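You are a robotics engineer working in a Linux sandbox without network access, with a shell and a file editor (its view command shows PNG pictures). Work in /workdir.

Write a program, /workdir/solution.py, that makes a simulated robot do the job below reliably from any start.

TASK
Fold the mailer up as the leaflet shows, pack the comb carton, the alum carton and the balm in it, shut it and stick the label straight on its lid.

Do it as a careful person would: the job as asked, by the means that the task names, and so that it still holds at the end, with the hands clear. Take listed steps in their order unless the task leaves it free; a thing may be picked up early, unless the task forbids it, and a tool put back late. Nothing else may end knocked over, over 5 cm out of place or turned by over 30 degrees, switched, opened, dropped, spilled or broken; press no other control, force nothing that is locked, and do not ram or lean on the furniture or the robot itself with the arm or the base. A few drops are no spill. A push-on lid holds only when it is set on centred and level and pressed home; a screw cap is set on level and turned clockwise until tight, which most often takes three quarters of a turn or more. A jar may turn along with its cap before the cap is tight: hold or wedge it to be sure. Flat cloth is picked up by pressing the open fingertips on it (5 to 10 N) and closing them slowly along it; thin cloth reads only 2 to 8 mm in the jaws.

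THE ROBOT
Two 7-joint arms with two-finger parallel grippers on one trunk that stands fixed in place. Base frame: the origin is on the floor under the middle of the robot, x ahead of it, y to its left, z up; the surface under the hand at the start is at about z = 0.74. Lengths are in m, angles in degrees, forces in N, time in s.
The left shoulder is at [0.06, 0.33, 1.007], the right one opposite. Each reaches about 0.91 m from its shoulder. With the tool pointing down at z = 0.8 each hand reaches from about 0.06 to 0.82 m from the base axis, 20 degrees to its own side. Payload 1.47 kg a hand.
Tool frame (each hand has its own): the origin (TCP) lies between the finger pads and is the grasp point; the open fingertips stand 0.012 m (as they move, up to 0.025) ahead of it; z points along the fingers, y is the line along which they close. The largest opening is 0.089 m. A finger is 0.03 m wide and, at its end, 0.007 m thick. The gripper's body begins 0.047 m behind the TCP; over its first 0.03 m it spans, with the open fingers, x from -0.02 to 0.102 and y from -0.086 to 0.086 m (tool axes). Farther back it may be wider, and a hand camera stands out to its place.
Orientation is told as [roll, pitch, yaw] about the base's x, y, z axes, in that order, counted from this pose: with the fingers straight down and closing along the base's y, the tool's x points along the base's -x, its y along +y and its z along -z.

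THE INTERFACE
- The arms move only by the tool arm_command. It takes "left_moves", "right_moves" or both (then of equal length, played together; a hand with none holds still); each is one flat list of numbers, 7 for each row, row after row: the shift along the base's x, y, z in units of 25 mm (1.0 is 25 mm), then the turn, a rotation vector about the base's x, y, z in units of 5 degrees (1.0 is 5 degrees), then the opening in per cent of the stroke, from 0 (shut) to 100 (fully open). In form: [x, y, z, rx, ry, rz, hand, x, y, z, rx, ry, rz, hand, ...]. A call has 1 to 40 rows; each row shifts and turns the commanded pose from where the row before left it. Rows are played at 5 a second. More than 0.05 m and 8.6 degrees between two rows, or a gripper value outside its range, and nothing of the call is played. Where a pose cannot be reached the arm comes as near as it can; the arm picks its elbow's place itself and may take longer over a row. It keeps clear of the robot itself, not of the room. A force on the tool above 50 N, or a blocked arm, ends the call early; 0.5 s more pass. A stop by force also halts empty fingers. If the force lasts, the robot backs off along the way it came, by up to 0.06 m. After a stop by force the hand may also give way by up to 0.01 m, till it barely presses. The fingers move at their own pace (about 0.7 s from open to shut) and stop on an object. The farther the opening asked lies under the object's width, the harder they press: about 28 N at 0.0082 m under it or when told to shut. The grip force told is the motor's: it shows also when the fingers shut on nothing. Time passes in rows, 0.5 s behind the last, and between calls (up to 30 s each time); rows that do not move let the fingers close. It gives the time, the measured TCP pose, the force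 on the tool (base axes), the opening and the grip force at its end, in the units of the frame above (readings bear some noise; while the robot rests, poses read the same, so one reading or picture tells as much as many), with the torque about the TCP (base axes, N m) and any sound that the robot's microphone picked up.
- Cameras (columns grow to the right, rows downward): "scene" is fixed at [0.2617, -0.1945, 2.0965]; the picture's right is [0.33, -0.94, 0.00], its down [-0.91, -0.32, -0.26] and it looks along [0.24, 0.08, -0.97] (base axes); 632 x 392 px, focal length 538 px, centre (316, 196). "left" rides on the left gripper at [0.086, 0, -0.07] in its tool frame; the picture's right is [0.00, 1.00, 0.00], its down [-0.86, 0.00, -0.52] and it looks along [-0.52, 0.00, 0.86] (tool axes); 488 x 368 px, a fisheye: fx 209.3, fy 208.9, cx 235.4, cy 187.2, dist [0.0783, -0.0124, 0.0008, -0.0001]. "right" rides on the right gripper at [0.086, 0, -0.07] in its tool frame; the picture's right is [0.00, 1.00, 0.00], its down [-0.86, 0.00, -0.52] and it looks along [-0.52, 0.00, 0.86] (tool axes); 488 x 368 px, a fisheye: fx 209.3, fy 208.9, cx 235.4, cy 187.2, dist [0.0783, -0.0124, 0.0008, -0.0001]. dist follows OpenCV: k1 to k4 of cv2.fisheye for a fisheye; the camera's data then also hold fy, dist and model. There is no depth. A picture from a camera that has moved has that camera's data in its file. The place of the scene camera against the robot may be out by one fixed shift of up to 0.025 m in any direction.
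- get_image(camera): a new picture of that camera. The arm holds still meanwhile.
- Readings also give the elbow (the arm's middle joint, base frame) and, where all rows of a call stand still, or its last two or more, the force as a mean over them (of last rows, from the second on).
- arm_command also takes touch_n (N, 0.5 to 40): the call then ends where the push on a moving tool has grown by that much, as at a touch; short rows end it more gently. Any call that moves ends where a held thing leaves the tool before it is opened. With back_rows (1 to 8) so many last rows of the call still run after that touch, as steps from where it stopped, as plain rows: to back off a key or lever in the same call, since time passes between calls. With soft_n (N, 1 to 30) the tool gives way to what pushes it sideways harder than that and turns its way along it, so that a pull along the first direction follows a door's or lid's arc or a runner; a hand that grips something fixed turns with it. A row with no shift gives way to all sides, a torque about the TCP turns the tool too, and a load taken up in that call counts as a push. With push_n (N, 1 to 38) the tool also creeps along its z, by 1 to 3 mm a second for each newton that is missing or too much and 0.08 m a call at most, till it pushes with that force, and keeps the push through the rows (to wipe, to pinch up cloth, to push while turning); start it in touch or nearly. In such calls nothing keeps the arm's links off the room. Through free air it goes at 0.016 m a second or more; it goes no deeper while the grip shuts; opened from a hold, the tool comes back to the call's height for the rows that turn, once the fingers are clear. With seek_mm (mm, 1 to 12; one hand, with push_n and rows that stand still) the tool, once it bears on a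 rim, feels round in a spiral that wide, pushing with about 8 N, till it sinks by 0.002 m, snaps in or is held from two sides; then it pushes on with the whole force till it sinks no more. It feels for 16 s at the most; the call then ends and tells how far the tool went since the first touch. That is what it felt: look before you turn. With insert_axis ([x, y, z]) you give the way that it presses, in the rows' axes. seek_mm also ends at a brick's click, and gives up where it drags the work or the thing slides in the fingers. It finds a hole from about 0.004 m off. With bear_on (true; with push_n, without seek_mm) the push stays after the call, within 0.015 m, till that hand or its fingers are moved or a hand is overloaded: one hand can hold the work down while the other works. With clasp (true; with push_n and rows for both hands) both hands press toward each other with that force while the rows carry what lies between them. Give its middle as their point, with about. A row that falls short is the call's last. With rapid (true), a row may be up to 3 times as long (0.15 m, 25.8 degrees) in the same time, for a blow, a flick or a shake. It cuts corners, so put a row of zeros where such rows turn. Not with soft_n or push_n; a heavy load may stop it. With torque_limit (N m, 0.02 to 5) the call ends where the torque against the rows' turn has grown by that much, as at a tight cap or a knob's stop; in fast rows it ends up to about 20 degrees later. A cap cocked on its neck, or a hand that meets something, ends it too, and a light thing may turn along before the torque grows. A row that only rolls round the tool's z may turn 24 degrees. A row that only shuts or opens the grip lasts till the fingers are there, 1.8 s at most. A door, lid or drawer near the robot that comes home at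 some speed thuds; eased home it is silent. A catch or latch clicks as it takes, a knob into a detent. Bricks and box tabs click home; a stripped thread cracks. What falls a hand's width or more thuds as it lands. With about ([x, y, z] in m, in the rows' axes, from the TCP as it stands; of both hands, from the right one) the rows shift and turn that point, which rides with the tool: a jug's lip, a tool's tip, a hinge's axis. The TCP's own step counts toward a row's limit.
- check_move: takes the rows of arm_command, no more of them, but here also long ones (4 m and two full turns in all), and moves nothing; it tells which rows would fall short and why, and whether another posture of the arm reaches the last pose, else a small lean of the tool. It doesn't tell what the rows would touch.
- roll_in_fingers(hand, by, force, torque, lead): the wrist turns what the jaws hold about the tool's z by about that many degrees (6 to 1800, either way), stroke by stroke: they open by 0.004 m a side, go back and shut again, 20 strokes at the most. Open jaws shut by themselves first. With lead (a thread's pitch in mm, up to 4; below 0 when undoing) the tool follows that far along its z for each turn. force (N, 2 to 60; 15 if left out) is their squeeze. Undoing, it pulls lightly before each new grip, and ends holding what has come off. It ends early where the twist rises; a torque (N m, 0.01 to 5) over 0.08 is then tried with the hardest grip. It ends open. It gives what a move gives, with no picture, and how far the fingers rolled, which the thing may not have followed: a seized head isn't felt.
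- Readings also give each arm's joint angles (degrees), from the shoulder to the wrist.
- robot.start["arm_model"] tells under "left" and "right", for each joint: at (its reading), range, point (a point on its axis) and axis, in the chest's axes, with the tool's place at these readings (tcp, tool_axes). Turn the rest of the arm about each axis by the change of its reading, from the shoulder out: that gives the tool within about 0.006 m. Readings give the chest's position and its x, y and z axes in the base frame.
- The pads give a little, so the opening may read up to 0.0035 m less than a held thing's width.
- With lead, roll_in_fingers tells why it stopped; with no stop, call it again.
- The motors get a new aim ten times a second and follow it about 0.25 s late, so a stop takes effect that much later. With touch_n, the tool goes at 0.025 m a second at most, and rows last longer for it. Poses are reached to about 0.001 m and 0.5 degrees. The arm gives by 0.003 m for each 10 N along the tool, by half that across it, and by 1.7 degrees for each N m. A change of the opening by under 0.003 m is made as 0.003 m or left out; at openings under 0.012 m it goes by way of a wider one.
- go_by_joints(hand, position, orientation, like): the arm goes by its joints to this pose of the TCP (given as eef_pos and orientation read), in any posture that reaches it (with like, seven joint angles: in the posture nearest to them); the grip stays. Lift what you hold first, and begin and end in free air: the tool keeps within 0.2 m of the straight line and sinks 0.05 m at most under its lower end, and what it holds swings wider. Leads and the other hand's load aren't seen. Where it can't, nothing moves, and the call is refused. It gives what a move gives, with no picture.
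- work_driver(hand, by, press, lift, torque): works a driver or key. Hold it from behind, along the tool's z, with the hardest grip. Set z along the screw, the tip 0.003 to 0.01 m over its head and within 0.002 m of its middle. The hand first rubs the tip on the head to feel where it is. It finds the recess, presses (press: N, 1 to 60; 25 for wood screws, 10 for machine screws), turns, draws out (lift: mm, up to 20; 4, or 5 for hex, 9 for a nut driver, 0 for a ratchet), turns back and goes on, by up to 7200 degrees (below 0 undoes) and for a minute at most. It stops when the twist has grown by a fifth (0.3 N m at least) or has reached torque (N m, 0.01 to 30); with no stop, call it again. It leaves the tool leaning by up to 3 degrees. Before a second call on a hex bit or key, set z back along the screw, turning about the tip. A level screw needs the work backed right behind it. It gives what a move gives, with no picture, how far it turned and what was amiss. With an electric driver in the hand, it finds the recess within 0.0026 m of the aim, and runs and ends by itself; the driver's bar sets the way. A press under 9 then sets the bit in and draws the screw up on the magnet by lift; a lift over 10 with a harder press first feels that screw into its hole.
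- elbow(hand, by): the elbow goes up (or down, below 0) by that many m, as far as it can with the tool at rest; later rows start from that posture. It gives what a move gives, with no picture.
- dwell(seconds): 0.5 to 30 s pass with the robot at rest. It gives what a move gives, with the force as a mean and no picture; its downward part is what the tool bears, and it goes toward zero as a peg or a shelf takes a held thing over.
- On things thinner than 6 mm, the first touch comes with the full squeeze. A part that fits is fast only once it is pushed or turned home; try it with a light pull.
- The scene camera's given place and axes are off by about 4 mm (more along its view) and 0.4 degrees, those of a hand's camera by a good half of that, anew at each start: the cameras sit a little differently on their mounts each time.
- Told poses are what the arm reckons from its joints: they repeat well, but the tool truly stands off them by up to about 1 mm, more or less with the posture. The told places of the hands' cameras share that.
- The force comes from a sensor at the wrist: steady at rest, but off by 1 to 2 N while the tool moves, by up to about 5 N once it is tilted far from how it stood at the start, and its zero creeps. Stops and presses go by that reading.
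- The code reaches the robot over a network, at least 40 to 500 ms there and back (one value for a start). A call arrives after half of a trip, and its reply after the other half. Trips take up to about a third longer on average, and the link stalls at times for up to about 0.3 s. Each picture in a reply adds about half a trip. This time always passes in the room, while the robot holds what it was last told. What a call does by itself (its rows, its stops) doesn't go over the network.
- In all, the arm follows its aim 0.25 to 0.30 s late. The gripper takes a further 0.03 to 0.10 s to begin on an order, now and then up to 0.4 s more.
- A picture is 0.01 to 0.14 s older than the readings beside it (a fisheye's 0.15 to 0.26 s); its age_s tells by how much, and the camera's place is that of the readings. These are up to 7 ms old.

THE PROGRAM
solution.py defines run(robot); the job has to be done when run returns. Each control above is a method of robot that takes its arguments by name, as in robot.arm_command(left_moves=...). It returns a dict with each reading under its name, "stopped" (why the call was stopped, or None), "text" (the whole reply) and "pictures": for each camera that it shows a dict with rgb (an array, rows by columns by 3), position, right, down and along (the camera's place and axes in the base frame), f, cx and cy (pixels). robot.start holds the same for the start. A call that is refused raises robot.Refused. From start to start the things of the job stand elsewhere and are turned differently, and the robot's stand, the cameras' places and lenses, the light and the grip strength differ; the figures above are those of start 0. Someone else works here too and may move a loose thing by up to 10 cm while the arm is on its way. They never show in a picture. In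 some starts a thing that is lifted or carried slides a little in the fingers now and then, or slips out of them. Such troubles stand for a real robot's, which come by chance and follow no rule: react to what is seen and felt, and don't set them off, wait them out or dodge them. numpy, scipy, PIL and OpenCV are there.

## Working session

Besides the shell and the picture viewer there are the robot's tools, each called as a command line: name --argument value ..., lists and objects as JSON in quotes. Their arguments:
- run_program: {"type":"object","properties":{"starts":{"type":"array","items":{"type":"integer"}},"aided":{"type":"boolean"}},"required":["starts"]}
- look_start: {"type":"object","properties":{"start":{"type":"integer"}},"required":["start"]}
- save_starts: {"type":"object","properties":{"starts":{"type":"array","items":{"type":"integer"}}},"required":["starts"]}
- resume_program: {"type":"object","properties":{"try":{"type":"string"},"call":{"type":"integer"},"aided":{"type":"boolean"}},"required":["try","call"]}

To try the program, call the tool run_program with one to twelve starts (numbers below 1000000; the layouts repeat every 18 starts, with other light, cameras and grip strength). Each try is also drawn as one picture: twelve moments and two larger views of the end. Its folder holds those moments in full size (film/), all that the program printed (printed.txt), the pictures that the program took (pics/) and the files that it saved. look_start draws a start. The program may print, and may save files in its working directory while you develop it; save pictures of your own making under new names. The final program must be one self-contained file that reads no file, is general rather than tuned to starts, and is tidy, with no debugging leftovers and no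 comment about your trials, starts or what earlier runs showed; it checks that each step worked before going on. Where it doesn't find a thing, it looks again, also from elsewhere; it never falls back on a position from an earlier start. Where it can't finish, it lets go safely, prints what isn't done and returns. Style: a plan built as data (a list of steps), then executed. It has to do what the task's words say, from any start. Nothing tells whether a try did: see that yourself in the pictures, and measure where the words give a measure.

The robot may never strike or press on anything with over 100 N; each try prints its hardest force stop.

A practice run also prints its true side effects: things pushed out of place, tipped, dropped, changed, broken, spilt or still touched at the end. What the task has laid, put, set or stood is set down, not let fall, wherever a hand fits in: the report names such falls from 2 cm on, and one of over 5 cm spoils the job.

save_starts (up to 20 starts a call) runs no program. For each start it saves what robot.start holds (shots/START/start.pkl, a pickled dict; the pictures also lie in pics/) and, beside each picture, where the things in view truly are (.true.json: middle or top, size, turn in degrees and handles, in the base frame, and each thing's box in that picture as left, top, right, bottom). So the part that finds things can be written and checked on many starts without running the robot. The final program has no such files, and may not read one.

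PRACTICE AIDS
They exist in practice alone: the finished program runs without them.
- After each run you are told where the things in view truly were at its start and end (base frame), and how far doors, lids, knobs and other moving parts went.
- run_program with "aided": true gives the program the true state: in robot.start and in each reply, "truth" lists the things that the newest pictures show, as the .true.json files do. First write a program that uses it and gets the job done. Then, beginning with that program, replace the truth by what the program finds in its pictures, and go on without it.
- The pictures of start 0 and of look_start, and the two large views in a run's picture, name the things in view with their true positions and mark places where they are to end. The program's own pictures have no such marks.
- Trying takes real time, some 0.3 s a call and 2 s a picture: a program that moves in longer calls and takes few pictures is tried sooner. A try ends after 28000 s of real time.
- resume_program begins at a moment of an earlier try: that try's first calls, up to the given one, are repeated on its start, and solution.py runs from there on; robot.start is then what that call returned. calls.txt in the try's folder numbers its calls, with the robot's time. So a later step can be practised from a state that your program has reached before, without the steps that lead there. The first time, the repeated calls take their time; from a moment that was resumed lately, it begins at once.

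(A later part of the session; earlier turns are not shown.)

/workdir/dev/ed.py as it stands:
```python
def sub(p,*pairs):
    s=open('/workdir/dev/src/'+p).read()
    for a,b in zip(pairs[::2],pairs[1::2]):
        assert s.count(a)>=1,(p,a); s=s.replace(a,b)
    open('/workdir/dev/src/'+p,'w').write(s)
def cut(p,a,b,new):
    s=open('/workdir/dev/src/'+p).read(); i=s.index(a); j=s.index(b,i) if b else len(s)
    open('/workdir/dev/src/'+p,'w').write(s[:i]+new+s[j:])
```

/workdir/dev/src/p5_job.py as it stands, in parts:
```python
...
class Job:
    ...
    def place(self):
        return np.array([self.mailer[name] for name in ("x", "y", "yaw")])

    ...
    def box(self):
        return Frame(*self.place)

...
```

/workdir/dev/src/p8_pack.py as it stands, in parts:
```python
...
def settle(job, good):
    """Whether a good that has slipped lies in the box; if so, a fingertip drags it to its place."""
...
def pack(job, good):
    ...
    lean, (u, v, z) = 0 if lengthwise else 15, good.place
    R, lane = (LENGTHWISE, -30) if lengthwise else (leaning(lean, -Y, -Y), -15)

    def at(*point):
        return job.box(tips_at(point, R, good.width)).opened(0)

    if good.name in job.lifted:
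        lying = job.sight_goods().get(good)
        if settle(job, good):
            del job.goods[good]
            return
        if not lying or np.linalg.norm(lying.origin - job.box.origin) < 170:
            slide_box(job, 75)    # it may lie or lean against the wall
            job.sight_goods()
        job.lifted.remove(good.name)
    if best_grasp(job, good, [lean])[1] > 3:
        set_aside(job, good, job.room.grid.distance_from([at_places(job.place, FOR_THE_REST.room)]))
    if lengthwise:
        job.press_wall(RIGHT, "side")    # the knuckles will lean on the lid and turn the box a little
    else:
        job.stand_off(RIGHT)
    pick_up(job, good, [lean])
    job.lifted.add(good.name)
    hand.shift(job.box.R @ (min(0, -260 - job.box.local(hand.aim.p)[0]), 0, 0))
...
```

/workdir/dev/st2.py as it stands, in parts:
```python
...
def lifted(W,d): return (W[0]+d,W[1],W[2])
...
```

```bash
cd /workdir/dev; cat > s/e.py <<'E'
from ed import *
sub('p8_pack.py','''        if settle(job, good):
            del job.goods[good]
            return
        if not lying or np.linalg.norm(lying.origin - job.box.origin) < 170:
''','''        if not lying or np.linalg.norm(lying.origin - job.box.origin) < 170:
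            if settle(job, good):
                del job.goods[good]
                return
''')
E
PYTHONPATH=. python s/e.py; python - <<'E'
import re
s=open('s/e2.py').read()
s=re.sub(r'_VAR=.*\n','''_VAR={0:(0,0,-20,None,-85),1:(0,0,-50,None,-100),2:(0,0,-35,None,-78),3:(0,0,0,None,None),4:(0,0,-10,None,None),5:(0,0,-60,None,None),6:(0,0,None,-45,-20),7:(0,0,None,-52,0),8:(0,0,None,-60,-45),10:(0,0,None,-66,-58),11:(0,0,None,-35,-70),13:(0,0,None,-20,-64)}\n''',s)
open('s/e2.py','w').write(s)
E
cat > mock_extra.py <<'E'
_c=[0]
def _sp(job,good):
    _c[0]+=1
    return (-55.,-26.) if _c[0]%3==1 else None if _c[0]==2 else good.place[:2]
G['spot_in_box']=_sp
_pack=G['pack']; _seen=set(); _sg=G['Job'].sight_goods
def _p(job,good):
    if good not in _seen: _seen.add(good); job.lifted.add(good.name); G['Job'].sight_goods=lambda j:(setattr(G['Job'],'sight_goods',_sg),{})[1]
    _pack(job,good)
G['PLAN']=[s._replace(action=_p) if s.action is _pack else s for s in G['PLAN']]
E
./mk; python mock.py 0 2>&1 | sed 's/heard click at [0-9]* ; //g' | cut -c1-900; mv mock_extra.py s/mock_settle.py; ./mk last=22 tries=4 exp=s/e2.py
```

```text
#0 calls 468 pics 140 rows 1558 stations [445,0] [530,0] [465,0] ; aside comb carton [560,302] ; aside alum carton [444,278] ; steer 1 1 to [445,0,-90] via [524,-60,-92] got [445,0,-90] ; steer -1 -1 to [530,0,-90] via [528,0,-90] got [530,0,-90] ; steer 1 1 to [465,0,-90] via [478,0,-90] got [465,0,-90] ; END 468 t 312 max err ; wall 03:02 03:02 cpu 41
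      let_go/withdraw/play l hits front=3
```

run_program --starts '[54,55,56,57,58,59,60,61,62,64,65,67]' --aided true

```text
start 54: the program ran to its end; ended at 1275 s after 843 calls; force stops 0; side effects: none; picture: runs/071_start54/film.png
truly, at the start (base frame, m): mailer middle [0.483, -0.081, 0.741], turned -95.0 degrees; comb carton middle [0.646, 0.135, 0.748], turned -134.0 degrees; mailer inside top [0.487, -0.081, 0.743], turned -95.0 degrees; alum carton middle [0.547, 0.182, 0.748], turned 24.0 degrees; balm middle [0.675, 0.326, 0.748], turned 46.0 degrees; label middle [0.636, -0.384, 0.815], turned -57.0 degrees; mailer right front ear middle [0.4, -0.172, 0.741], turned to -0.0 degrees (shut 90.0, open 0.0); mailer right outer wall middle [0.473, -0.196, 0.741], turned to -0.0 degrees (shut 90.0, open 0.0); mailer right wall top middle [0.469, -0.232, 0.741], turned to -0.0 degrees (shut 90.0, open 0.0); mailer front wall middle [0.408, -0.074, 0.741], turned to -0.0 degrees (shut 90.0, open 0.0); mailer right inner wall middle [0.466, -0.267, 0.741], turned to -0.0 degrees (shut 90.0, open 0.0); mailer right back ear middle [0.548, -0.186, 0.741], turned to 0.0 degrees (shut 90.0, open 0.0); mailer back wall middle [0.559, -0.088, 0.741], turned to -0.0 degrees (shut 90.0, open 0.0); mailer left front ear middle [0.418, 0.025, 0.741], turned to -0.0 degrees (shut 90.0, open 0.0); mailer right lid wing middle [0.623, -0.189, 0.741], turned to 0.0 degrees (shut 90.0, open 0.0); mailer left outer wall middle [0.494, 0.035, 0.741], turned to -0.0 degrees (shut 90.0, open 0.0)
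truly, at the end (base frame, m): mailer middle [0.469, -0.072, 0.741], turned -91.0 degrees; comb carton middle [0.444, -0.053, 0.751], turned -92.0 degrees; mailer inside top [0.473, -0.072, 0.743], turned -91.0 degrees; alum carton middle [0.481, -0.048, 0.759], turned 178.0 degrees; balm middle [0.463, 0.214, 0.748], turned -81.0 degrees; label middle [0.636, -0.384, 0.815], turned -57.0 degrees; mailer right lid wing middle [0.51, -0.168, 0.847], turned to 0.9 degrees (shut 90.0, open 0.0); mailer left lid wing middle [0.515, 0.022, 0.847], turned to 1.0 degrees (shut 90.0, open 0.0); mailer tuck flap middle [0.511, -0.073, 0.919], turned to 1.2 degrees (shut 90.0, open 0.0); mailer right wall top middle [0.467, -0.152, 0.807], turned to 83.6 degrees (shut 90.0, open 0.0); mailer left wall top middle [0.471, 0.008, 0.807], turned to 85.3 degrees (shut 90.0, open 0.0); mailer lid middle [0.513, -0.073, 0.848], turned to 0.8 degrees (shut 90.0, open 0.0); mailer right outer wall middle [0.467, -0.155, 0.774], turned to 89.6 degrees (shut 90.0, open 0.0); mailer left outer wall middle [0.471, 0.012, 0.774], turned to 89.6 degrees (shut 90.0, open 0.0); mailer right inner wall middle [0.467, -0.148, 0.776], turned to 95.7 degrees (shut 90.0, open 0.0); mailer left inner wall middle [0.471, 0.004, 0.775], turned to 94.1 degrees (shut 90.0, open 0.0)
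truly, parts that move: mailer right front ear turns from 90 (shut) to 0 (open) degrees: -0 at the start, -1 to 90.1 on the way, 89.3 at the end; mailer right outer wall turns from 90 (shut) to 0 (open) degrees: -0 at the start, -0 to 90.4 on the way, 89.6 at the end; mailer right wall top turns from 90 (shut) to 0 (open) degrees: -0 at the start, -0 to 98.4 on the way, 83.6 at the end; mailer front wall turns from 90 (shut) to 0 (open) degrees: -0 at the start, -0 to 90.8 on the way, 90.1 at the end; mailer right inner wall turns from 90 (shut) to 0 (open) degrees: -0 at the start, -0.1 to 109.2 on the way, 95.7 at the end; mailer right back ear turns from 90 (shut) to 0 (open) degrees: 0 at the start, -2.9 to 90 on the way, 89.3 at the end; mailer back wall turns from 90 (shut) to 0 (open) degrees: -0 at the start, -0 to 137.7 on the way, 89.7 at the end; mailer left front ear turns from 90 (shut) to 0 (open) degrees: -0 at the start, -1 to 90 on the way, 89.3 at the end

start 55: the program ran to its end; ended at 1548 s after 1023 calls; force stops 0; side effects: none; picture: runs/071_start55/film.png
truly, at the start (base frame, m): mailer middle [0.295, -0.035, 0.741], turned -93.0 degrees; comb carton middle [0.376, 0.337, 0.748], turned 20.0 degrees; mailer inside top [0.299, -0.035, 0.743], turned -93.0 degrees; alum carton middle [0.269, 0.235, 0.748], turned 170.0 degrees; balm middle [0.443, 0.192, 0.748], turned 48.0 degrees; label middle [0.409, -0.372, 0.815], turned -55.0 degrees; mailer right lid wing middle [0.439, -0.137, 0.741], turned to 0.0 degrees (shut 90.0, open 0.0); mailer right back ear middle [0.364, -0.137, 0.741], turned to 0.0 degrees (shut 90.0, open 0.0); label feeder middle [0.459, -0.337, 0.777], turned -55.0 degrees; mailer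 left lid wing middle [0.449, 0.053, 0.741], turned to 0.0 degrees (shut 90.0, open 0.0); mailer lid middle [0.445, -0.042, 0.741], turned to -0.0 degrees (shut 90.0, open 0.0); mailer back wall middle [0.371, -0.039, 0.741], turned to -0.0 degrees (shut 90.0, open 0.0); mailer tuck flap middle [0.516, -0.046, 0.741], turned to -0.0 degrees (shut 90.0, open 0.0); mailer right outer wall middle [0.289, -0.151, 0.741], turned to -0.0 degrees (shut 90.0, open 0.0); mailer left inner wall middle [0.304, 0.152, 0.741], turned to -0.0 degrees (shut 90.0, open 0.0); mailer right wall top middle [0.288, -0.186, 0.741], turned to -0.0 degrees (shut 90.0, open 0.0)
truly, at the end (base frame, m): label middle [0.409, -0.372, 0.815], turned -55.0 degrees; mailer left wall top middle [0.415, 0.051, 0.806], turned to 93.3 degrees (shut 90.0, open 0.0); mailer right wall top middle [0.412, -0.11, 0.807], turned to 85.4 degrees (shut 90.0, open 0.0); mailer right lid wing middle [0.412, -0.102, 0.789], turned to 88.4 degrees (shut 90.0, open 0.0); mailer left lid wing middle [0.415, 0.038, 0.789], turned to 101.3 degrees (shut 90.0, open 0.0); mailer left outer wall middle [0.415, 0.054, 0.774], turned to 89.6 degrees (shut 90.0, open 0.0); mailer right outer wall middle [0.412, -0.113, 0.774], turned to 89.6 degrees (shut 90.0, open 0.0); mailer right inner wall middle [0.412, -0.106, 0.775], turned to 94.5 degrees (shut 90.0, open 0.0); mailer left inner wall middle [0.415, 0.047, 0.774], turned to 86.0 degrees (shut 90.0, open 0.0); label feeder middle [0.459, -0.337, 0.777], turned -55.0 degrees; mailer lid middle [0.416, -0.03, 0.812], turned to 82.7 degrees (shut 90.0, open 0.0); mailer tuck flap middle [0.374, -0.029, 0.789], turned to 95.9 degrees (shut 90.0, open 0.0); mailer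 front wall middle [0.37, -0.029, 0.774], turned to 89.4 degrees (shut 90.0, open 0.0); mailer back wall middle [0.457, -0.031, 0.774], turned to 89.7 degrees (shut 90.0, open 0.0); mailer leaflet middle [0.717, 0.061, 0.873], turned -84.0 degrees
truly, parts that move: mailer right lid wing turns from 90 (shut) to 0 (open) degrees: 0 at the start, -2.5 to 172 on the way, 88.4 at the end; mailer right back ear turns from 90 (shut) to 0 (open) degrees: 0 at the start, -3.4 to 90 on the way, 89.3 at the end; mailer left lid wing turns from 90 (shut) to 0 (open) degrees: 0 at the start, 0 to 172 on the way, 101.3 at the end; mailer lid turns from 90 (shut) to 0 (open) degrees: -0 at the start, -1.1 to 83.7 on the way, 82.7 at the end; mailer back wall turns from 90 (shut) to 0 (open) degrees: -0 at the start, -0 to 138.3 on the way, 89.7 at the end; mailer tuck flap turns from 90 (shut) to 0 (open) degrees: -0 at the start, -1.3 to 115 on the way, 95.9 at the end; mailer right outer wall turns from 90 (shut) to 0 (open) degrees: -0 at the start, -0 to 90.4 on the way, 89.6 at the end; mailer left inner wall turns from 90 (shut) to 0 (open) degrees: -0 at the start, -0 to 109.2 on the way, 86 at the end

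start 56: the program ran to its end; ended at 1213 s after 780 calls; force stops 0; side effects: none; picture: runs/071_start56/film.png
truly, at the start (base frame, m): mailer middle [0.313, 0.186, 0.741], turned -109.0 degrees; comb carton middle [0.529, 0.498, 0.748], turned 80.0 degrees; mailer inside top [0.316, 0.185, 0.743], turned -109.0 degrees; alum carton middle [0.324, 0.444, 0.748], turned -94.0 degrees; balm middle [0.474, 0.33, 0.748], turned -174.0 degrees; label middle [0.391, -0.269, 0.815], turned -78.0 degrees; mailer right lid wing middle [0.423, 0.048, 0.741], turned to 0.0 degrees (shut 90.0, open 0.0); mailer right back ear middle [0.351, 0.069, 0.741], turned to 0.0 degrees (shut 90.0, open 0.0); mailer right outer wall middle [0.275, 0.077, 0.741], turned to -0.0 degrees (shut 90.0, open 0.0); mailer lid middle [0.455, 0.138, 0.741], turned to -0.0 degrees (shut 90.0, open 0.0); mailer right wall top middle [0.263, 0.043, 0.741], turned to -0.0 degrees (shut 90.0, open 0.0); mailer back wall middle [0.385, 0.162, 0.741], turned to -0.0 degrees (shut 90.0, open 0.0); mailer right inner wall middle [0.252, 0.01, 0.741], turned to -0.0 degrees (shut 90.0, open 0.0); mailer tuck flap middle [0.522, 0.115, 0.741], turned to -0.0 degrees (shut 90.0, open 0.0); mailer right front ear middle [0.21, 0.117, 0.741], turned to -0.0 degrees (shut 90.0, open 0.0); mailer left inner wall middle [0.373, 0.363, 0.741], turned to -0.0 degrees (shut 90.0, open 0.0)
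truly, at the end (base frame, m): mailer middle [0.405, 0.044, 0.741], turned -92.0 degrees; comb carton middle [0.38, 0.075, 0.782], turned 88.0 degrees; mailer inside top [0.409, 0.044, 0.743], turned -92.0 degrees; alum carton middle [0.416, 0.041, 0.77], turned -2.0 degrees; balm middle [0.392, 0.273, 0.748], turned 175.0 degrees; label middle [0.391, -0.269, 0.815], turned -78.0 degrees; mailer right lid wing middle [0.446, -0.053, 0.847], turned to 0.1 degrees (shut 90.0, open 0.0); mailer left lid wing middle [0.451, 0.138, 0.847], turned to 0.1 degrees (shut 90.0, open 0.0); mailer tuck flap middle [0.448, 0.042, 0.919], turned to 1.2 degrees (shut 90.0, open 0.0); mailer right wall top middle [0.402, -0.037, 0.807], turned to 83.2 degrees (shut 90.0, open 0.0); mailer left wall top middle [0.407, 0.124, 0.807], turned to 88.5 degrees (shut 90.0, open 0.0); mailer lid middle [0.449, 0.042, 0.848], turned to 0.5 degrees (shut 90.0, open 0.0); label feeder middle [0.451, -0.256, 0.777], turned -78.0 degrees; mailer right outer wall middle [0.402, -0.04, 0.774], turned to 89.6 degrees (shut 90.0, open 0.0); mailer left outer wall middle [0.407, 0.127, 0.774], turned to 89.6 degrees (shut 90.0, open 0.0); mailer right inner wall middle [0.403, -0.033, 0.776], turned to 96.1 degrees (shut 90.0, open 0.0)
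truly, parts that move: mailer right lid wing turns from 90 (shut) to 0 (open) degrees: 0 at the start, 0 to 4.4 on the way, 0.1 at the end; mailer right back ear turns from 90 (shut) to 0 (open) degrees: 0 at the start, -3.3 to 90.1 on the way, 89.3 at the end; mailer right outer wall turns from 90 (shut) to 0 (open) degrees: -0 at the start, -0 to 90.4 on the way, 89.6 at the end; mailer lid turns from 90 (shut) to 0 (open) degrees: -0 at the start, -0.8 to 12.4 on the way, 0.5 at the end; mailer right wall top turns from 90 (shut) to 0 (open) degrees: -0 at the start, -0.1 to 98.3 on the way, 83.2 at the end; mailer back wall turns from 90 (shut) to 0 (open) degrees: -0 at the start, -0 to 138.2 on the way, 89.7 at the end; mailer right inner wall turns from 90 (shut) to 0 (open) degrees: -0 at the start, -0.2 to 109.7 on the way, 96.1 at the end; mailer tuck flap turns from 90 (shut) to 0 (open) degrees: -0 at the start, -0 to 1.4 on the way, 1.2 at the end

start 57: the program ran to its end; ended at 1172 s after 755 calls; force stops 0; side effects: none; picture: runs/071_start57/film.png
truly, at the start (base frame, m): mailer middle [0.441, 0.086, 0.741], turned 113.0 degrees; comb carton middle [0.573, 0.385, 0.748], turned 21.0 degrees; mailer inside top [0.438, 0.084, 0.743], turned 113.0 degrees; alum carton middle [0.269, 0.343, 0.748], turned 99.0 degrees; balm middle [0.262, 0.252, 0.748], turned 41.0 degrees; label middle [0.348, -0.236, 0.815], turned -127.0 degrees; mailer left outer wall middle [0.487, -0.021, 0.741], turned to -0.0 degrees (shut 90.0, open 0.0); mailer left wall top middle [0.501, -0.054, 0.741], turned to -0.0 degrees (shut 90.0, open 0.0); mailer left back ear middle [0.411, -0.034, 0.741], turned to 0.0 degrees (shut 90.0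, open 0.0); mailer left inner wall middle [0.514, -0.086, 0.741], turned to -0.0 degrees (shut 90.0, open 0.0); mailer left front ear middle [0.548, 0.024, 0.741], turned to -0.0 degrees (shut 90.0, open 0.0); mailer left lid wing middle [0.341, -0.06, 0.741], turned to 0.0 degrees (shut 90.0, open 0.0); mailer back wall middle [0.371, 0.056, 0.741], turned to -0.0 degrees (shut 90.0, open 0.0); mailer front wall middle [0.511, 0.115, 0.741], turned to -0.0 degrees (shut 90.0, open 0.0); mailer lid middle [0.303, 0.027, 0.741], turned to -0.0 degrees (shut 90.0, open 0.0); mailer leaflet middle [0.747, 0.024, 0.873], turned -103.0 degrees
truly, at the end (base frame, m): label middle [0.348, -0.236, 0.815], turned -127.0 degrees; mailer right wall top middle [0.416, 0.002, 0.807], turned to 86.2 degrees (shut 90.0, open 0.0); mailer left wall top middle [0.42, 0.163, 0.807], turned to 84.1 degrees (shut 90.0, open 0.0); mailer right outer wall middle [0.416, -0.001, 0.774], turned to 89.6 degrees (shut 90.0, open 0.0); mailer left outer wall middle [0.42, 0.166, 0.774], turned to 89.6 degrees (shut 90.0, open 0.0); mailer right inner wall middle [0.416, 0.006, 0.775], turned to 93.1 degrees (shut 90.0, open 0.0); mailer lid middle [0.418, 0.082, 0.805], turned to 91.5 degrees (shut 90.0, open 0.0); label feeder middle [0.397, -0.273, 0.777], turned -127.0 degrees; mailer front wall middle [0.374, 0.084, 0.774], turned to 89.3 degrees (shut 90.0, open 0.0); mailer back wall middle [0.461, 0.081, 0.774], turned to 91.1 degrees (shut 90.0, open 0.0); mailer leaflet middle [0.747, 0.024, 0.873], turned -103.0 degrees
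truly, parts that move: mailer left outer wall turns from 90 (shut) to 0 (open) degrees: -0 at the start, -0.1 to 90.4 on the way, 89.6 at the end; mailer left wall top turns from 90 (shut) to 0 (open) degrees: -0 at the start, -0.9 to 98.2 on the way, 84.1 at the end; mailer left back ear turns from 90 (shut) to 0 (open) degrees: 0 at the start, -3.2 to 90 on the way, 89.3 at the end; mailer left inner wall turns from 90 (shut) to 0 (open) degrees: -0 at the start, -0.1 to 109.5 on the way, 95.2 at the end; mailer left front ear turns from 90 (shut) to 0 (open) degrees: -0 at the start, -1 to 90 on the way, 89.3 at the end; mailer left lid wing turns from 90 (shut) to 0 (open) degrees: 0 at the start, -3 to 172 on the way, 101.2 at the end; mailer back wall turns from 90 (shut) to 0 (open) degrees: -0 at the start, -0 to 138 on the way, 91.1 at the end; mailer front wall turns from 90 (shut) to 0 (open) degrees: -0 at the start, -0 to 91.2 on the way, 89.3 at the end

start 58: the program ran to its end; ended at 1121 s after 765 calls; force stops 0; side effects: none; picture: runs/071_start58/film.png
truly, at the start (base frame, m): mailer middle [0.455, 0.027, 0.741], turned 172.0 degrees; comb carton middle [0.41, 0.239, 0.748], turned 85.0 degrees; mailer inside top [0.454, 0.023, 0.743], turned 172.0 degrees; alum carton middle [0.527, 0.183, 0.748], turned -76.0 degrees; balm middle [0.337, 0.201, 0.748], turned 48.0 degrees; label middle [0.482, -0.306, 0.815], turned -127.0 degrees; mailer lid middle [0.434, -0.122, 0.741], turned to -0.0 degrees (shut 90.0, open 0.0); mailer back wall middle [0.444, -0.048, 0.741], turned to -0.0 degrees (shut 90.0, open 0.0); mailer tuck flap middle [0.424, -0.192, 0.741], turned to -0.0 degrees (shut 90.0, open 0.0);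 mailer left lid wing middle [0.529, -0.133, 0.741], turned to 0.0 degrees (shut 90.0, open 0.0); mailer right lid wing middle [0.34, -0.107, 0.741], turned to 0.0 degrees (shut 90.0, open 0.0); mailer left back ear middle [0.542, -0.06, 0.741], turned to 0.0 degrees (shut 90.0, open 0.0); mailer right back ear middle [0.347, -0.033, 0.741], turned to 0.0 degrees (shut 90.0, open 0.0); mailer left outer wall middle [0.57, 0.011, 0.741], turned to -0.0 degrees (shut 90.0, open 0.0); mailer right outer wall middle [0.34, 0.043, 0.741], turned to -0.0 degrees (shut 90.0, open 0.0); label feeder middle [0.531, -0.342, 0.777], turned -127.0 degrees
truly, at the end (base frame, m): label middle [0.482, -0.306, 0.815], turned -127.0 degrees; mailer left wall top middle [0.475, 0.094, 0.807], turned to 85.7 degrees (shut 90.0, open 0.0); mailer right wall top middle [0.469, -0.067, 0.807], turned to 87.3 degrees (shut 90.0, open 0.0); mailer left outer wall middle [0.476, 0.097, 0.774], turned to 89.6 degrees (shut 90.0, open 0.0); mailer right outer wall middle [0.469, -0.07, 0.774], turned to 89.6 degrees (shut 90.0, open 0.0); mailer right lid wing middle [0.472, -0.054, 0.782], turned to 101.2 degrees (shut 90.0, open 0.0); mailer right inner wall middle [0.469, -0.063, 0.775], turned to 92.1 degrees (shut 90.0, open 0.0); mailer lid middle [0.473, 0.014, 0.805], turned to 91.5 degrees (shut 90.0, open 0.0); label feeder middle [0.531, -0.342, 0.777], turned -127.0 degrees; mailer front wall middle [0.428, 0.015, 0.774], turned to 89.3 degrees (shut 90.0, open 0.0); mailer leaflet middle [0.84, -0.082, 0.873], turned -89.0 degrees
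truly, parts that move: mailer lid turns from 90 (shut) to 0 (open) degrees: -0 at the start, -1 to 91.5 on the way, 91.5 at the end; mailer back wall turns from 90 (shut) to 0 (open) degrees: -0 at the start, -0 to 137.6 on the way, 91.1 at the end; mailer tuck flap turns from 90 (shut) to 0 (open) degrees: -0 at the start, -0.3 to 115 on the way, 88.1 at the end; mailer left lid wing turns from 90 (shut) to 0 (open) degrees: 0 at the start, -4.9 to 172 on the way, 101.1 at the end; mailer right lid wing turns from 90 (shut) to 0 (open) degrees: 0 at the start, 0 to 172 on the way, 101.2 at the end; mailer left back ear turns from 90 (shut) to 0 (open) degrees: 0 at the start, -2.7 to 90 on the way, 89.3 at the end; mailer right back ear turns from 90 (shut) to 0 (open) degrees: 0 at the start, -2.7 to 90 on the way, 89.3 at the end; mailer left outer wall turns from 90 (shut) to 0 (open) degrees: -0 at the start, -0.2 to 90.4 on the way, 89.6 at the end

start 59: the program ran to its end; ended at 1383 s after 914 calls; force stops 0; side effects: none; picture: runs/071_start59/film.png
truly, at the start (base frame, m): mailer middle [0.469, 0.035, 0.741], turned 113.0 degrees; comb carton middle [0.416, 0.347, 0.748], turned 124.0 degrees; mailer inside top [0.465, 0.033, 0.743], turned 113.0 degrees; alum carton middle [0.305, 0.282, 0.748], turned 130.0 degrees; balm middle [0.281, 0.175, 0.748], turned -12.0 degrees; label middle [0.317, -0.242, 0.815], turned -68.0 degrees; mailer right inner wall middle [0.396, 0.207, 0.741], turned to -0.0 degrees (shut 90.0, open 0.0); label feeder middle [0.374, -0.219, 0.777], turned -68.0 degrees; mailer left lid wing middle [0.37, -0.111, 0.741], turned to 0.0 degrees (shut 90.0, open 0.0); mailer left back ear middle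 [0.44, -0.085, 0.741], turned to 0.0 degrees (shut 90.0, open 0.0); mailer lid middle [0.331, -0.024, 0.741], turned to -0.0 degrees (shut 90.0, open 0.0); mailer back wall middle [0.399, 0.005, 0.741], turned to -0.0 degrees (shut 90.0, open 0.0); mailer right wall top middle [0.409, 0.175, 0.741], turned to -0.0 degrees (shut 90.0, open 0.0); mailer tuck flap middle [0.266, -0.052, 0.741], turned to -0.0 degrees (shut 90.0, open 0.0); mailer left outer wall middle [0.515, -0.072, 0.741], turned to -0.0 degrees (shut 90.0, open 0.0); mailer right outer wall middle [0.423, 0.142, 0.741], turned to -0.0 degrees (shut 90.0, open 0.0)
truly, at the end (base frame, m): label middle [0.317, -0.242, 0.815], turned -68.0 degrees; mailer right wall top middle [0.494, 0.042, 0.807], turned to 86.9 degrees (shut 90.0, open 0.0); mailer left wall top middle [0.488, 0.203, 0.807], turned to 87.3 degrees (shut 90.0, open 0.0); mailer left lid wing middle [0.489, 0.194, 0.789], turned to 92.2 degrees (shut 90.0, open 0.0); mailer right lid wing middle [0.494, 0.053, 0.79], turned to 95.1 degrees (shut 90.0, open 0.0); mailer right outer wall middle [0.494, 0.039, 0.774], turned to 89.6 degrees (shut 90.0, open 0.0); mailer left outer wall middle [0.488, 0.206, 0.774], turned to 89.6 degrees (shut 90.0, open 0.0); mailer right inner wall middle [0.494, 0.046, 0.775], turned to 92.5 degrees (shut 90.0, open 0.0); mailer lid middle [0.494, 0.123, 0.813], turned to 82.1 degrees (shut 90.0, open 0.0); label feeder middle [0.374, -0.219, 0.777], turned -68.0 degrees; mailer tuck flap middle [0.451, 0.121, 0.79], turned to 96.4 degrees (shut 90.0, open 0.0); mailer front wall middle [0.447, 0.121, 0.774], turned to 89.5 degrees (shut 90.0, open 0.0); mailer leaflet middle [0.799, 0.136, 0.873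], turned -88.0 degrees
truly, parts that move: mailer right inner wall turns from 90 (shut) to 0 (open) degrees: -0 at the start, -0 to 109.6 on the way, 92.5 at the end; mailer left lid wing turns from 90 (shut) to 0 (open) degrees: 0 at the start, -2.5 to 172 on the way, 92.2 at the end; mailer left back ear turns from 90 (shut) to 0 (open) degrees: 0 at the start, -3 to 90 on the way, 89.3 at the end; mailer lid turns from 90 (shut) to 0 (open) degrees: -0 at the start, -0.9 to 83.7 on the way, 82.1 at the end; mailer back wall turns from 90 (shut) to 0 (open) degrees: -0 at the start, -0 to 137.9 on the way, 89.5 at the end; mailer right wall top turns from 90 (shut) to 0 (open) degrees: -0 at the start, -0 to 99.9 on the way, 86.9 at the end; mailer tuck flap turns from 90 (shut) to 0 (open) degrees: -0 at the start, -0.6 to 121.6 on the way, 96.4 at the end; mailer left outer wall turns from 90 (shut) to 0 (open) degrees: -0 at the start, -0.1 to 90.4 on the way, 89.6 at the end

start 60: the program ran to its end; ended at 1460 s after 938 calls; force stops 0; side effects: none; picture: runs/071_start60/film.png
truly, at the start (base frame, m): mailer middle [0.312, -0.038, 0.741], turned -110.0 degrees; comb carton middle [0.552, 0.299, 0.748], turned -99.0 degrees; mailer inside top [0.315, -0.04, 0.743], turned -110.0 degrees; alum carton middle [0.346, 0.379, 0.748], turned -59.0 degrees; balm middle [0.348, 0.264, 0.748], turned -23.0 degrees; label middle [0.284, -0.361, 0.815], turned -81.0 degrees; mailer lid middle [0.453, -0.089, 0.741], turned to -0.0 degrees (shut 90.0, open 0.0); mailer tuck flap middle [0.519, -0.113, 0.741], turned to -0.0 degrees (shut 90.0, open 0.0); mailer back wall middle [0.383, -0.064, 0.741], turned to -0.0 degrees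 (shut 90.0, open 0.0); mailer right lid wing middle [0.419, -0.179, 0.741], turned to 0.0 degrees (shut 90.0, open 0.0); mailer left lid wing middle [0.484, 0.001, 0.741], turned to 0.0 degrees (shut 90.0, open 0.0); mailer right back ear middle [0.348, -0.156, 0.741], turned to 0.0 degrees (shut 90.0, open 0.0); mailer left back ear middle [0.415, 0.029, 0.741], turned to 0.0 degrees (shut 90.0, open 0.0); mailer right outer wall middle [0.272, -0.147, 0.741], turned to -0.0 degrees (shut 90.0, open 0.0); mailer left outer wall middle [0.351, 0.071, 0.741], turned to -0.0 degrees (shut 90.0, open 0.0); mailer left inner wall middle [0.375, 0.137, 0.741], turned to -0.0 degrees (shut 90.0, open 0.0)
truly, at the end (base frame, m): mailer middle [0.419, -0.073, 0.741], turned -92.0 degrees; label middle [0.284, -0.361, 0.815], turned -81.0 degrees; mailer right wall top middle [0.416, -0.153, 0.807], turned to 82.9 degrees (shut 90.0, open 0.0); mailer left wall top middle [0.422, 0.007, 0.807], turned to 83.0 degrees (shut 90.0, open 0.0); label feeder middle [0.344, -0.352, 0.777], turned -81.0 degrees; mailer right lid wing middle [0.417, -0.14, 0.789], turned to 101.3 degrees (shut 90.0, open 0.0); mailer left lid wing middle [0.422, -0.006, 0.789], turned to 101.2 degrees (shut 90.0, open 0.0); mailer right outer wall middle [0.415, -0.156, 0.774], turned to 89.6 degrees (shut 90.0, open 0.0); mailer right inner wall middle [0.416, -0.149, 0.776], turned to 96.5 degrees (shut 90.0, open 0.0); mailer left outer wall middle [0.422, 0.011, 0.774], turned to 89.6 degrees (shut 90.0, open 0.0); mailer lid middle [0.421, -0.073, 0.812], turned to 82.9 degrees (shut 90.0, open 0.0); mailer tuck flap middle [0.379, -0.071, 0.789], turned to 95.8 degrees (shut 90.0, open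 0.0); mailer front wall middle [0.375, -0.071, 0.774], turned to 89.4 degrees (shut 90.0, open 0.0); mailer leaflet middle [0.749, 0.093, 0.873], turned -100.0 degrees
truly, parts that move: mailer lid turns from 90 (shut) to 0 (open) degrees: -0 at the start, -7.6 to 84.2 on the way, 82.9 at the end; mailer tuck flap turns from 90 (shut) to 0 (open) degrees: -0 at the start, -0.4 to 115 on the way, 95.8 at the end; mailer back wall turns from 90 (shut) to 0 (open) degrees: -0 at the start, -0 to 137.8 on the way, 89.5 at the end; mailer right lid wing turns from 90 (shut) to 0 (open) degrees: 0 at the start, -3.8 to 172 on the way, 101.3 at the end; mailer left lid wing turns from 90 (shut) to 0 (open) degrees: 0 at the start, -0.1 to 172 on the way, 101.2 at the end; mailer right back ear turns from 90 (shut) to 0 (open) degrees: 0 at the start, -3 to 90 on the way, 89.7 at the end; mailer left back ear turns from 90 (shut) to 0 (open) degrees: 0 at the start, -3 to 90 on the way, 89.3 at the end; mailer right outer wall turns from 90 (shut) to 0 (open) degrees: -0 at the start, -0 to 90.4 on the way, 89.6 at the end

start 61: the program ran to its end; ended at 1090 s after 761 calls; force stops 0; side effects: none; picture: runs/071_start61/film.png
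truly, at the start (base frame, m): mailer middle [0.399, -0.021, 0.741], turned -120.0 degrees; comb carton middle [0.628, 0.251, 0.748], turned 45.0 degrees; mailer inside top [0.402, -0.023, 0.743], turned -120.0 degrees; alum carton middle [0.356, 0.33, 0.748], turned 1.0 degrees; balm middle [0.336, 0.213, 0.748], turned -115.0 degrees; label middle [0.398, -0.358, 0.815], turned -97.0 degrees; mailer right back ear middle [0.413, -0.144, 0.741], turned to 0.0 degrees (shut 90.0, open 0.0); mailer left inner wall middle [0.493, 0.14, 0.741], turned to -0.0 degrees (shut 90.0, open 0.0); mailer right lid wing middle [0.479, -0.179, 0.741], turned to 0.0 degrees (shut 90.0, open 0.0); mailer back wall middle [0.465, -0.06, 0.741], turned to -0.0 degrees (shut 90.0, open 0.0); mailer right outer wall middle [0.34, -0.121, 0.741], turned to -0.0 degrees (shut 90.0, open 0.0); mailer lid middle [0.529, -0.097, 0.741], turned to -0.0 degrees (shut 90.0, open 0.0); mailer left wall top middle [0.476, 0.11, 0.741], turned to -0.0 degrees (shut 90.0, open 0.0); mailer right wall top middle [0.322, -0.152, 0.741], turned to -0.0 degrees (shut 90.0, open 0.0); mailer right inner wall middle [0.304, -0.182, 0.741], turned to -0.0 degrees (shut 90.0, open 0.0); mailer tuck flap middle [0.59, -0.133, 0.741], turned to -0.0 degrees (shut 90.0, open 0.0)
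truly, at the end (base frame, m): label middle [0.398, -0.358, 0.815], turned -97.0 degrees; mailer right wall top middle [0.47, -0.076, 0.807], turned to 85.1 degrees (shut 90.0, open 0.0); mailer left wall top middle [0.467, 0.085, 0.807], turned to 82.9 degrees (shut 90.0, open 0.0); mailer right outer wall middle [0.47, -0.079, 0.774], turned to 89.6 degrees (shut 90.0, open 0.0); mailer left outer wall middle [0.467, 0.088, 0.774], turned to 89.6 degrees (shut 90.0, open 0.0); mailer right inner wall middle [0.47, -0.072, 0.775], turned to 94.2 degrees (shut 90.0, open 0.0); mailer left inner wall middle [0.467, 0.081, 0.776], turned to 96.4 degrees (shut 90.0, open 0.0); mailer lid middle [0.469, 0.005, 0.805], turned to 91.5 degrees (shut 90.0, open 0.0); label feeder middle [0.459, -0.366, 0.777], turned -97.0 degrees; mailer front wall middle [0.425, 0.004, 0.774], turned to 89.3 degrees (shut 90.0, open 0.0); mailer leaflet middle [0.777, -0.16, 0.873], turned -84.0 degrees
truly, parts that move: mailer right back ear turns from 90 (shut) to 0 (open) degrees: 0 at the start, -3.3 to 90 on the way, 89.3 at the end; mailer left inner wall turns from 90 (shut) to 0 (open) degrees: -0 at the start, -0 to 110.1 on the way, 96.4 at the end; mailer right lid wing turns from 90 (shut) to 0 (open) degrees: 0 at the start, -1.7 to 172 on the way, 93.5 at the end; mailer back wall turns from 90 (shut) to 0 (open) degrees: -0 at the start, -0 to 138.2 on the way, 91.1 at the end; mailer right outer wall turns from 90 (shut) to 0 (open) degrees: -0 at the start, -0 to 90.4 on the way, 89.6 at the end; mailer lid turns from 90 (shut) to 0 (open) degrees: -0 at the start, -7.8 to 91.5 on the way, 91.5 at the end; mailer left wall top turns from 90 (shut) to 0 (open) degrees: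 -0 at the start, -0.9 to 98.6 on the way, 82.9 at the end; mailer right wall top turns from 90 (shut) to 0 (open) degrees: -0 at the start, -0 to 98.6 on the way, 85.1 at the end

start 62: the program ran to its end; ended at 1379 s after 754 calls; force stops 0; side effects: none; picture: runs/071_start62/film.png
truly, at the start (base frame, m): mailer middle [0.319, 0.104, 0.741], turned -110.0 degrees; comb carton middle [0.58, 0.261, 0.748], turned -121.0 degrees; mailer inside top [0.323, 0.102, 0.743], turned -110.0 degrees; alum carton middle [0.398, 0.35, 0.748], turned 32.0 degrees; balm middle [0.326, 0.436, 0.748], turned -137.0 degrees; label middle [0.326, -0.299, 0.815], turned -97.0 degrees; mailer right lid wing middle [0.428, -0.036, 0.741], turned to 0.0 degrees (shut 90.0, open 0.0); mailer lid middle [0.461, 0.053, 0.741], turned to -0.0 degrees (shut 90.0, open 0.0); mailer tuck flap middle [0.528, 0.03, 0.741], turned to -0.0 degrees (shut 90.0, open 0.0); mailer right back ear middle [0.356, -0.014, 0.741], turned to 0.0 degrees (shut 90.0, open 0.0); mailer back wall middle [0.391, 0.078, 0.741], turned to -0.0 degrees (shut 90.0, open 0.0); mailer left lid wing middle [0.492, 0.144, 0.741], turned to 0.0 degrees (shut 90.0, open 0.0); mailer leaflet middle [0.724, -0.038, 0.873], turned -106.0 degrees; mailer right outer wall middle [0.281, -0.006, 0.741], turned to -0.0 degrees (shut 90.0, open 0.0); mailer left back ear middle [0.422, 0.172, 0.741], turned to 0.0 degrees (shut 90.0, open 0.0); mailer right wall top middle [0.269, -0.039, 0.741], turned to -0.0 degrees (shut 90.0, open 0.0)
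truly, at the end (base frame, m): mailer middle [0.407, 0.055, 0.741], turned -91.0 degrees; label middle [0.326, -0.299, 0.815], turned -97.0 degrees; mailer left wall top middle [0.409, 0.135, 0.807], turned to 85.1 degrees (shut 90.0, open 0.0); mailer right wall top middle [0.405, -0.025, 0.807], turned to 87.3 degrees (shut 90.0, open 0.0); mailer left outer wall middle [0.41, 0.139, 0.774], turned to 89.6 degrees (shut 90.0, open 0.0); mailer right outer wall middle [0.405, -0.028, 0.774], turned to 89.6 degrees (shut 90.0, open 0.0); mailer left inner wall middle [0.409, 0.131, 0.775], turned to 94.3 degrees (shut 90.0, open 0.0); mailer lid middle [0.408, 0.055, 0.805], turned to 91.4 degrees (shut 90.0, open 0.0); label feeder middle [0.386, -0.307, 0.777], turned -97.0 degrees; mailer front wall middle [0.363, 0.056, 0.774], turned to 89.2 degrees (shut 90.0, open 0.0); mailer back wall middle [0.45, 0.054, 0.774], turned to 91.1 degrees (shut 90.0, open 0.0); mailer leaflet middle [0.724, -0.038, 0.873], turned -106.0 degrees
truly, parts that move: mailer right lid wing turns from 90 (shut) to 0 (open) degrees: 0 at the start, -0.1 to 172 on the way, 95.1 at the end; mailer lid turns from 90 (shut) to 0 (open) degrees: -0 at the start, -7.9 to 91.5 on the way, 91.4 at the end; mailer tuck flap turns from 90 (shut) to 0 (open) degrees: -0 at the start, -0.6 to 121.5 on the way, 88.2 at the end; mailer right back ear turns from 90 (shut) to 0 (open) degrees: 0 at the start, -3.1 to 90 on the way, 89.7 at the end; mailer back wall turns from 90 (shut) to 0 (open) degrees: -0 at the start, -0 to 138 on the way, 91.1 at the end; mailer left lid wing turns from 90 (shut) to 0 (open) degrees: 0 at the start, -2.7 to 172 on the way, 94.6 at the end; mailer right outer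 wall turns from 90 (shut) to 0 (open) degrees: -0 at the start, -0 to 90.4 on the way, 89.6 at the end; mailer left back ear turns from 90 (shut) to 0 (open) degrees: 0 at the start, -3.1 to 90 on the way, 89.3 at the end

start 64: the program ran to its end; ended at 832 s after 558 calls; force stops 0; side effects: none; picture: runs/071_start64/film.png
truly, at the start (base frame, m): mailer middle [0.411, 0.05, 0.741], turned -124.0 degrees; comb carton middle [0.536, 0.317, 0.748], turned 127.0 degrees; mailer inside top [0.414, 0.048, 0.743], turned -124.0 degrees; alum carton middle [0.423, 0.285, 0.748], turned 172.0 degrees; balm middle [0.515, 0.425, 0.748], turned -69.0 degrees; label middle [0.437, -0.317, 0.815], turned -96.0 degrees; mailer right outer wall middle [0.345, -0.046, 0.741], turned to -0.0 degrees (shut 90.0, open 0.0); mailer right back ear middle [0.416, -0.073, 0.741], turned to 0.0 degrees (shut 90.0, open 0.0); mailer right wall top middle [0.325, -0.075, 0.741], turned to -0.0 degrees (shut 90.0, open 0.0); mailer back wall middle [0.474, 0.007, 0.741], turned to -0.0 degrees (shut 90.0, open 0.0); mailer right front ear middle [0.294, 0.01, 0.741], turned to -0.0 degrees (shut 90.0, open 0.0); mailer right inner wall middle [0.305, -0.104, 0.741], turned to -0.0 degrees (shut 90.0, open 0.0); mailer right lid wing middle [0.48, -0.112, 0.741], turned to 0.0 degrees (shut 90.0, open 0.0); mailer front wall middle [0.348, 0.093, 0.741], turned to 0.0 degrees (shut 90.0, open 0.0); mailer lid middle [0.535, -0.034, 0.741], turned to -0.0 degrees (shut 90.0, open 0.0); mailer left back ear middle [0.527, 0.09, 0.741], turned to 0.0 degrees (shut 90.0, open 0.0)
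truly, at the end (base frame, m): mailer middle [0.462, 0.013, 0.741], turned -93.0 degrees; comb carton middle [0.536, 0.317, 0.748], turned 127.0 degrees; mailer inside top [0.466, 0.012, 0.743], turned -93.0 degrees; alum carton middle [0.423, 0.285, 0.748], turned 172.0 degrees; balm middle [0.515, 0.425, 0.748], turned -69.0 degrees; label middle [0.437, -0.317, 0.815], turned -96.0 degrees; mailer right inner wall middle [0.455, -0.132, 0.803], turned to 1.0 degrees (shut 90.0, open 0.0); mailer right lid wing middle [0.552, -0.087, 0.834], turned to 1.0 degrees (shut 90.0, open 0.0); mailer left wall top middle [0.465, 0.093, 0.807], turned to 86.2 degrees (shut 90.0, open 0.0); mailer left lid wing middle [0.56, 0.103, 0.834], turned to 1.1 degrees (shut 90.0, open 0.0); mailer right wall top middle [0.455, -0.131, 0.768], turned to 67.4 degrees (shut 90.0, open 0.0); mailer left outer wall middle [0.465, 0.096, 0.774], turned to 89.6 degrees (shut 90.0, open 0.0); mailer left inner wall middle [0.465, 0.089, 0.775], turned to 93.2 degrees (shut 90.0, open 0.0); mailer right back ear middle [0.5, -0.074, 0.777], turned to 75.8 degrees (shut 90.0, open 0.0); mailer right front ear middle [0.433, -0.068, 0.772], turned to 85.0 degrees (shut 90.0, open 0.0); mailer tuck flap middle [0.591, 0.007, 0.897], turned to 0.7 degrees (shut 90.0, open 0.0)
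truly, parts that move: mailer right outer wall turns from 90 (shut) to 0 (open) degrees: -0 at the start, -0 to 52.4 on the way, 20.9 at the end; mailer right back ear turns from 90 (shut) to 0 (open) degrees: 0 at the start, -3.5 to 83.5 on the way, 75.8 at the end; mailer right wall top turns from 90 (shut) to 0 (open) degrees: -0 at the start, -0 to 116 on the way, 67.4 at the end; mailer back wall turns from 90 (shut) to 0 (open) degrees: -0 at the start, -0 to 138.4 on the way, 60.8 at the end; mailer right front ear turns from 90 (shut) to 0 (open) degrees: -0 at the start, -1 to 134.1 on the way, 85 at the end; mailer right inner wall turns from 90 (shut) to 0 (open) degrees: -0 at the start, -0.6 to 12.9 on the way, 1 at the end; mailer right lid wing turns from 90 (shut) to 0 (open) degrees: 0 at the start, -0.1 to 4.3 on the way, 1 at the end; mailer front wall turns from 90 (shut) to 0 (open) degrees: 0 at the start, 0 to 90.3 on the way, 90.1 at the end

start 65: the program ran to its end; ended at 1150 s after 770 calls; force stops 0; side effects: none; picture: runs/071_start65/film.png
truly, at the start (base frame, m): mailer middle [0.451, 0.084, 0.741], turned -123.0 degrees; comb carton middle [0.668, 0.305, 0.748], turned -42.0 degrees; mailer inside top [0.454, 0.082, 0.743], turned -123.0 degrees; alum carton middle [0.35, 0.235, 0.748], turned -125.0 degrees; balm middle [0.452, 0.289, 0.748], turned 87.0 degrees; label middle [0.548, -0.282, 0.815], turned -63.0 degrees; mailer right back ear middle [0.459, -0.039, 0.741], turned to 0.0 degrees (shut 90.0, open 0.0); mailer right lid wing middle [0.524, -0.077, 0.741], turned to 0.0 degrees (shut 90.0, open 0.0); mailer right outer wall middle [0.387, -0.013, 0.741], turned to -0.0 degrees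 (shut 90.0, open 0.0); mailer right wall top middle [0.368, -0.043, 0.741], turned to -0.0 degrees (shut 90.0, open 0.0); mailer back wall middle [0.514, 0.043, 0.741], turned to -0.0 degrees (shut 90.0, open 0.0); mailer right inner wall middle [0.349, -0.072, 0.741], turned to -0.0 degrees (shut 90.0, open 0.0); mailer lid middle [0.577, 0.002, 0.741], turned to -0.0 degrees (shut 90.0, open 0.0); mailer right front ear middle [0.335, 0.042, 0.741], turned to -0.0 degrees (shut 90.0, open 0.0); mailer tuck flap middle [0.636, -0.036, 0.741], turned to -0.0 degrees (shut 90.0, open 0.0); mailer front wall middle [0.387, 0.125, 0.741], turned to -0.0 degrees (shut 90.0, open 0.0)
truly, at the end (base frame, m): mailer middle [0.464, -0.022, 0.741], turned -90.0 degrees; comb carton middle [0.455, -0.025, 0.751], turned -92.0 degrees; mailer inside top [0.468, -0.022, 0.743], turned -90.0 degrees; alum carton middle [0.467, 0.008, 0.766], turned -12.0 degrees; balm middle [0.481, -0.04, 0.761], turned 157.0 degrees; label middle [0.548, -0.282, 0.815], turned -63.0 degrees; mailer right lid wing middle [0.509, -0.117, 0.847], turned to 0.0 degrees (shut 90.0, open 0.0); mailer left lid wing middle [0.509, 0.073, 0.847], turned to 0.9 degrees (shut 90.0, open 0.0); mailer tuck flap middle [0.51, -0.022, 0.919], turned to 0.6 degrees (shut 90.0, open 0.0); mailer right wall top middle [0.464, -0.102, 0.807], turned to 86.7 degrees (shut 90.0, open 0.0); mailer left wall top middle [0.464, 0.058, 0.807], turned to 86.1 degrees (shut 90.0, open 0.0); mailer lid middle [0.509, -0.022, 0.848], turned to -1.0 degrees (shut 90.0, open 0.0); mailer right outer wall middle [0.464, -0.106, 0.774], turned to 89.6 degrees (shut 90.0, open 0.0); mailer right inner wall middle [0.464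, -0.098, 0.775], turned to 92.7 degrees (shut 90.0, open 0.0); mailer left outer wall middle [0.464, 0.061, 0.774], turned to 89.6 degrees (shut 90.0, open 0.0); mailer left inner wall middle [0.464, 0.054, 0.775], turned to 93.3 degrees (shut 90.0, open 0.0)
truly, parts that move: mailer right back ear turns from 90 (shut) to 0 (open) degrees: 0 at the start, -3.4 to 90 on the way, 89.9 at the end; mailer right lid wing turns from 90 (shut) to 0 (open) degrees: 0 at the start, 0 to 3.7 on the way, 0 at the end; mailer right outer wall turns from 90 (shut) to 0 (open) degrees: -0 at the start, -0 to 90.4 on the way, 89.6 at the end; mailer right wall top turns from 90 (shut) to 0 (open) degrees: -0 at the start, -0 to 99.7 on the way, 86.7 at the end; mailer back wall turns from 90 (shut) to 0 (open) degrees: -0 at the start, -0 to 138.2 on the way, 89.6 at the end; mailer right inner wall turns from 90 (shut) to 0 (open) degrees: -0 at the start, -0 to 109.4 on the way, 92.7 at the end; mailer lid turns from 90 (shut) to 0 (open) degrees: -0 at the start, -7.8 to 12.6 on the way, -1 at the end; mailer right front ear turns from 90 (shut) to 0 (open) degrees: -0 at the start, -1 to 90 on the way, 89.3 at the end

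start 67: the program ran to its end; ended at 1078 s after 774 calls; force stops 0; side effects: none; picture: runs/071_start67/film.png
truly, at the start (base frame, m): mailer middle [0.323, -0.003, 0.741], turned -81.0 degrees; comb carton middle [0.577, 0.231, 0.748], turned 171.0 degrees; mailer inside top [0.327, -0.002, 0.743], turned -81.0 degrees; alum carton middle [0.445, 0.254, 0.748], turned 113.0 degrees; balm middle [0.414, 0.345, 0.748], turned -167.0 degrees; label middle [0.398, -0.394, 0.815], turned -54.0 degrees; mailer right back ear middle [0.411, -0.089, 0.741], turned to 0.0 degrees (shut 90.0, open 0.0); mailer right outer wall middle [0.34, -0.118, 0.741], turned to -0.0 degrees (shut 90.0, open 0.0); mailer right wall top middle [0.346, -0.153, 0.741], turned to -0.0 degrees (shut 90.0, open 0.0); mailer back wall middle [0.399, 0.008, 0.741], turned to -0.0 degrees (shut 90.0, open 0.0); mailer right lid wing middle [0.485, -0.075, 0.741], turned to 0.0 degrees (shut 90.0, open 0.0); mailer right inner wall middle [0.351, -0.188, 0.741], turned to -0.0 degrees (shut 90.0, open 0.0); mailer right front ear middle [0.264, -0.111, 0.741], turned to -0.0 degrees (shut 90.0, open 0.0); mailer lid middle [0.472, 0.019, 0.741], turned to -0.0 degrees (shut 90.0, open 0.0); mailer front wall middle [0.248, -0.014, 0.741], turned to -0.0 degrees (shut 90.0, open 0.0); mailer left inner wall middle [0.296, 0.182, 0.741], turned to -0.0 degrees (shut 90.0, open 0.0)
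truly, at the end (base frame, m): mailer middle [0.462, -0.051, 0.741], turned -92.0 degrees; comb carton middle [0.452, -0.055, 0.751], turned -95.0 degrees; mailer inside top [0.466, -0.051, 0.743], turned -92.0 degrees; alum carton middle [0.458, -0.029, 0.766], turned 171.0 degrees; balm middle [0.461, 0.003, 0.768], turned 41.0 degrees; label middle [0.398, -0.394, 0.815], turned -54.0 degrees; mailer right lid wing middle [0.503, -0.148, 0.847], turned to 0.9 degrees (shut 90.0, open 0.0); mailer left lid wing middle [0.51, 0.042, 0.847], turned to 0.6 degrees (shut 90.0, open 0.0); mailer tuck flap middle [0.509, -0.053, 0.919], turned to 0.5 degrees (shut 90.0, open 0.0); mailer right wall top middle [0.459, -0.131, 0.807], turned to 83.1 degrees (shut 90.0, open 0.0); mailer left wall top middle [0.465, 0.029, 0.807], turned to 85.7 degrees (shut 90.0, open 0.0); label feeder middle [0.447, -0.358, 0.777], turned -54.0 degrees; mailer lid middle [0.507, -0.053, 0.848], turned to -1.1 degrees (shut 90.0, open 0.0); mailer right outer wall middle [0.458, -0.135, 0.774], turned to 89.6 degrees (shut 90.0, open 0.0); mailer left outer wall middle [0.465, 0.032, 0.774], turned to 89.6 degrees (shut 90.0, open 0.0); mailer right inner wall middle [0.459, -0.127, 0.776], turned to 96.2 degrees (shut 90.0, open 0.0)
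truly, parts that move: mailer right back ear turns from 90 (shut) to 0 (open) degrees: 0 at the start, -3.3 to 90 on the way, 89.8 at the end; mailer right outer wall turns from 90 (shut) to 0 (open) degrees: -0 at the start, -0 to 90.4 on the way, 89.6 at the end; mailer right wall top turns from 90 (shut) to 0 (open) degrees: -0 at the start, -0 to 99.4 on the way, 83.1 at the end; mailer back wall turns from 90 (shut) to 0 (open) degrees: -0 at the start, -0 to 138.2 on the way, 89.5 at the end; mailer right lid wing turns from 90 (shut) to 0 (open) degrees: 0 at the start, 0 to 4 on the way, 0.9 at the end; mailer right inner wall turns from 90 (shut) to 0 (open) degrees: -0 at the start, -0 to 109.4 on the way, 96.2 at the end; mailer right front ear turns from 90 (shut) to 0 (open) degrees: -0 at the start, -1.1 to 90.1 on the way, 89.3 at the end; mailer lid turns from 90 (shut) to 0 (open) degrees: -0 at the start, -8.8 to 12.2 on the way, -1.1 at the end
```

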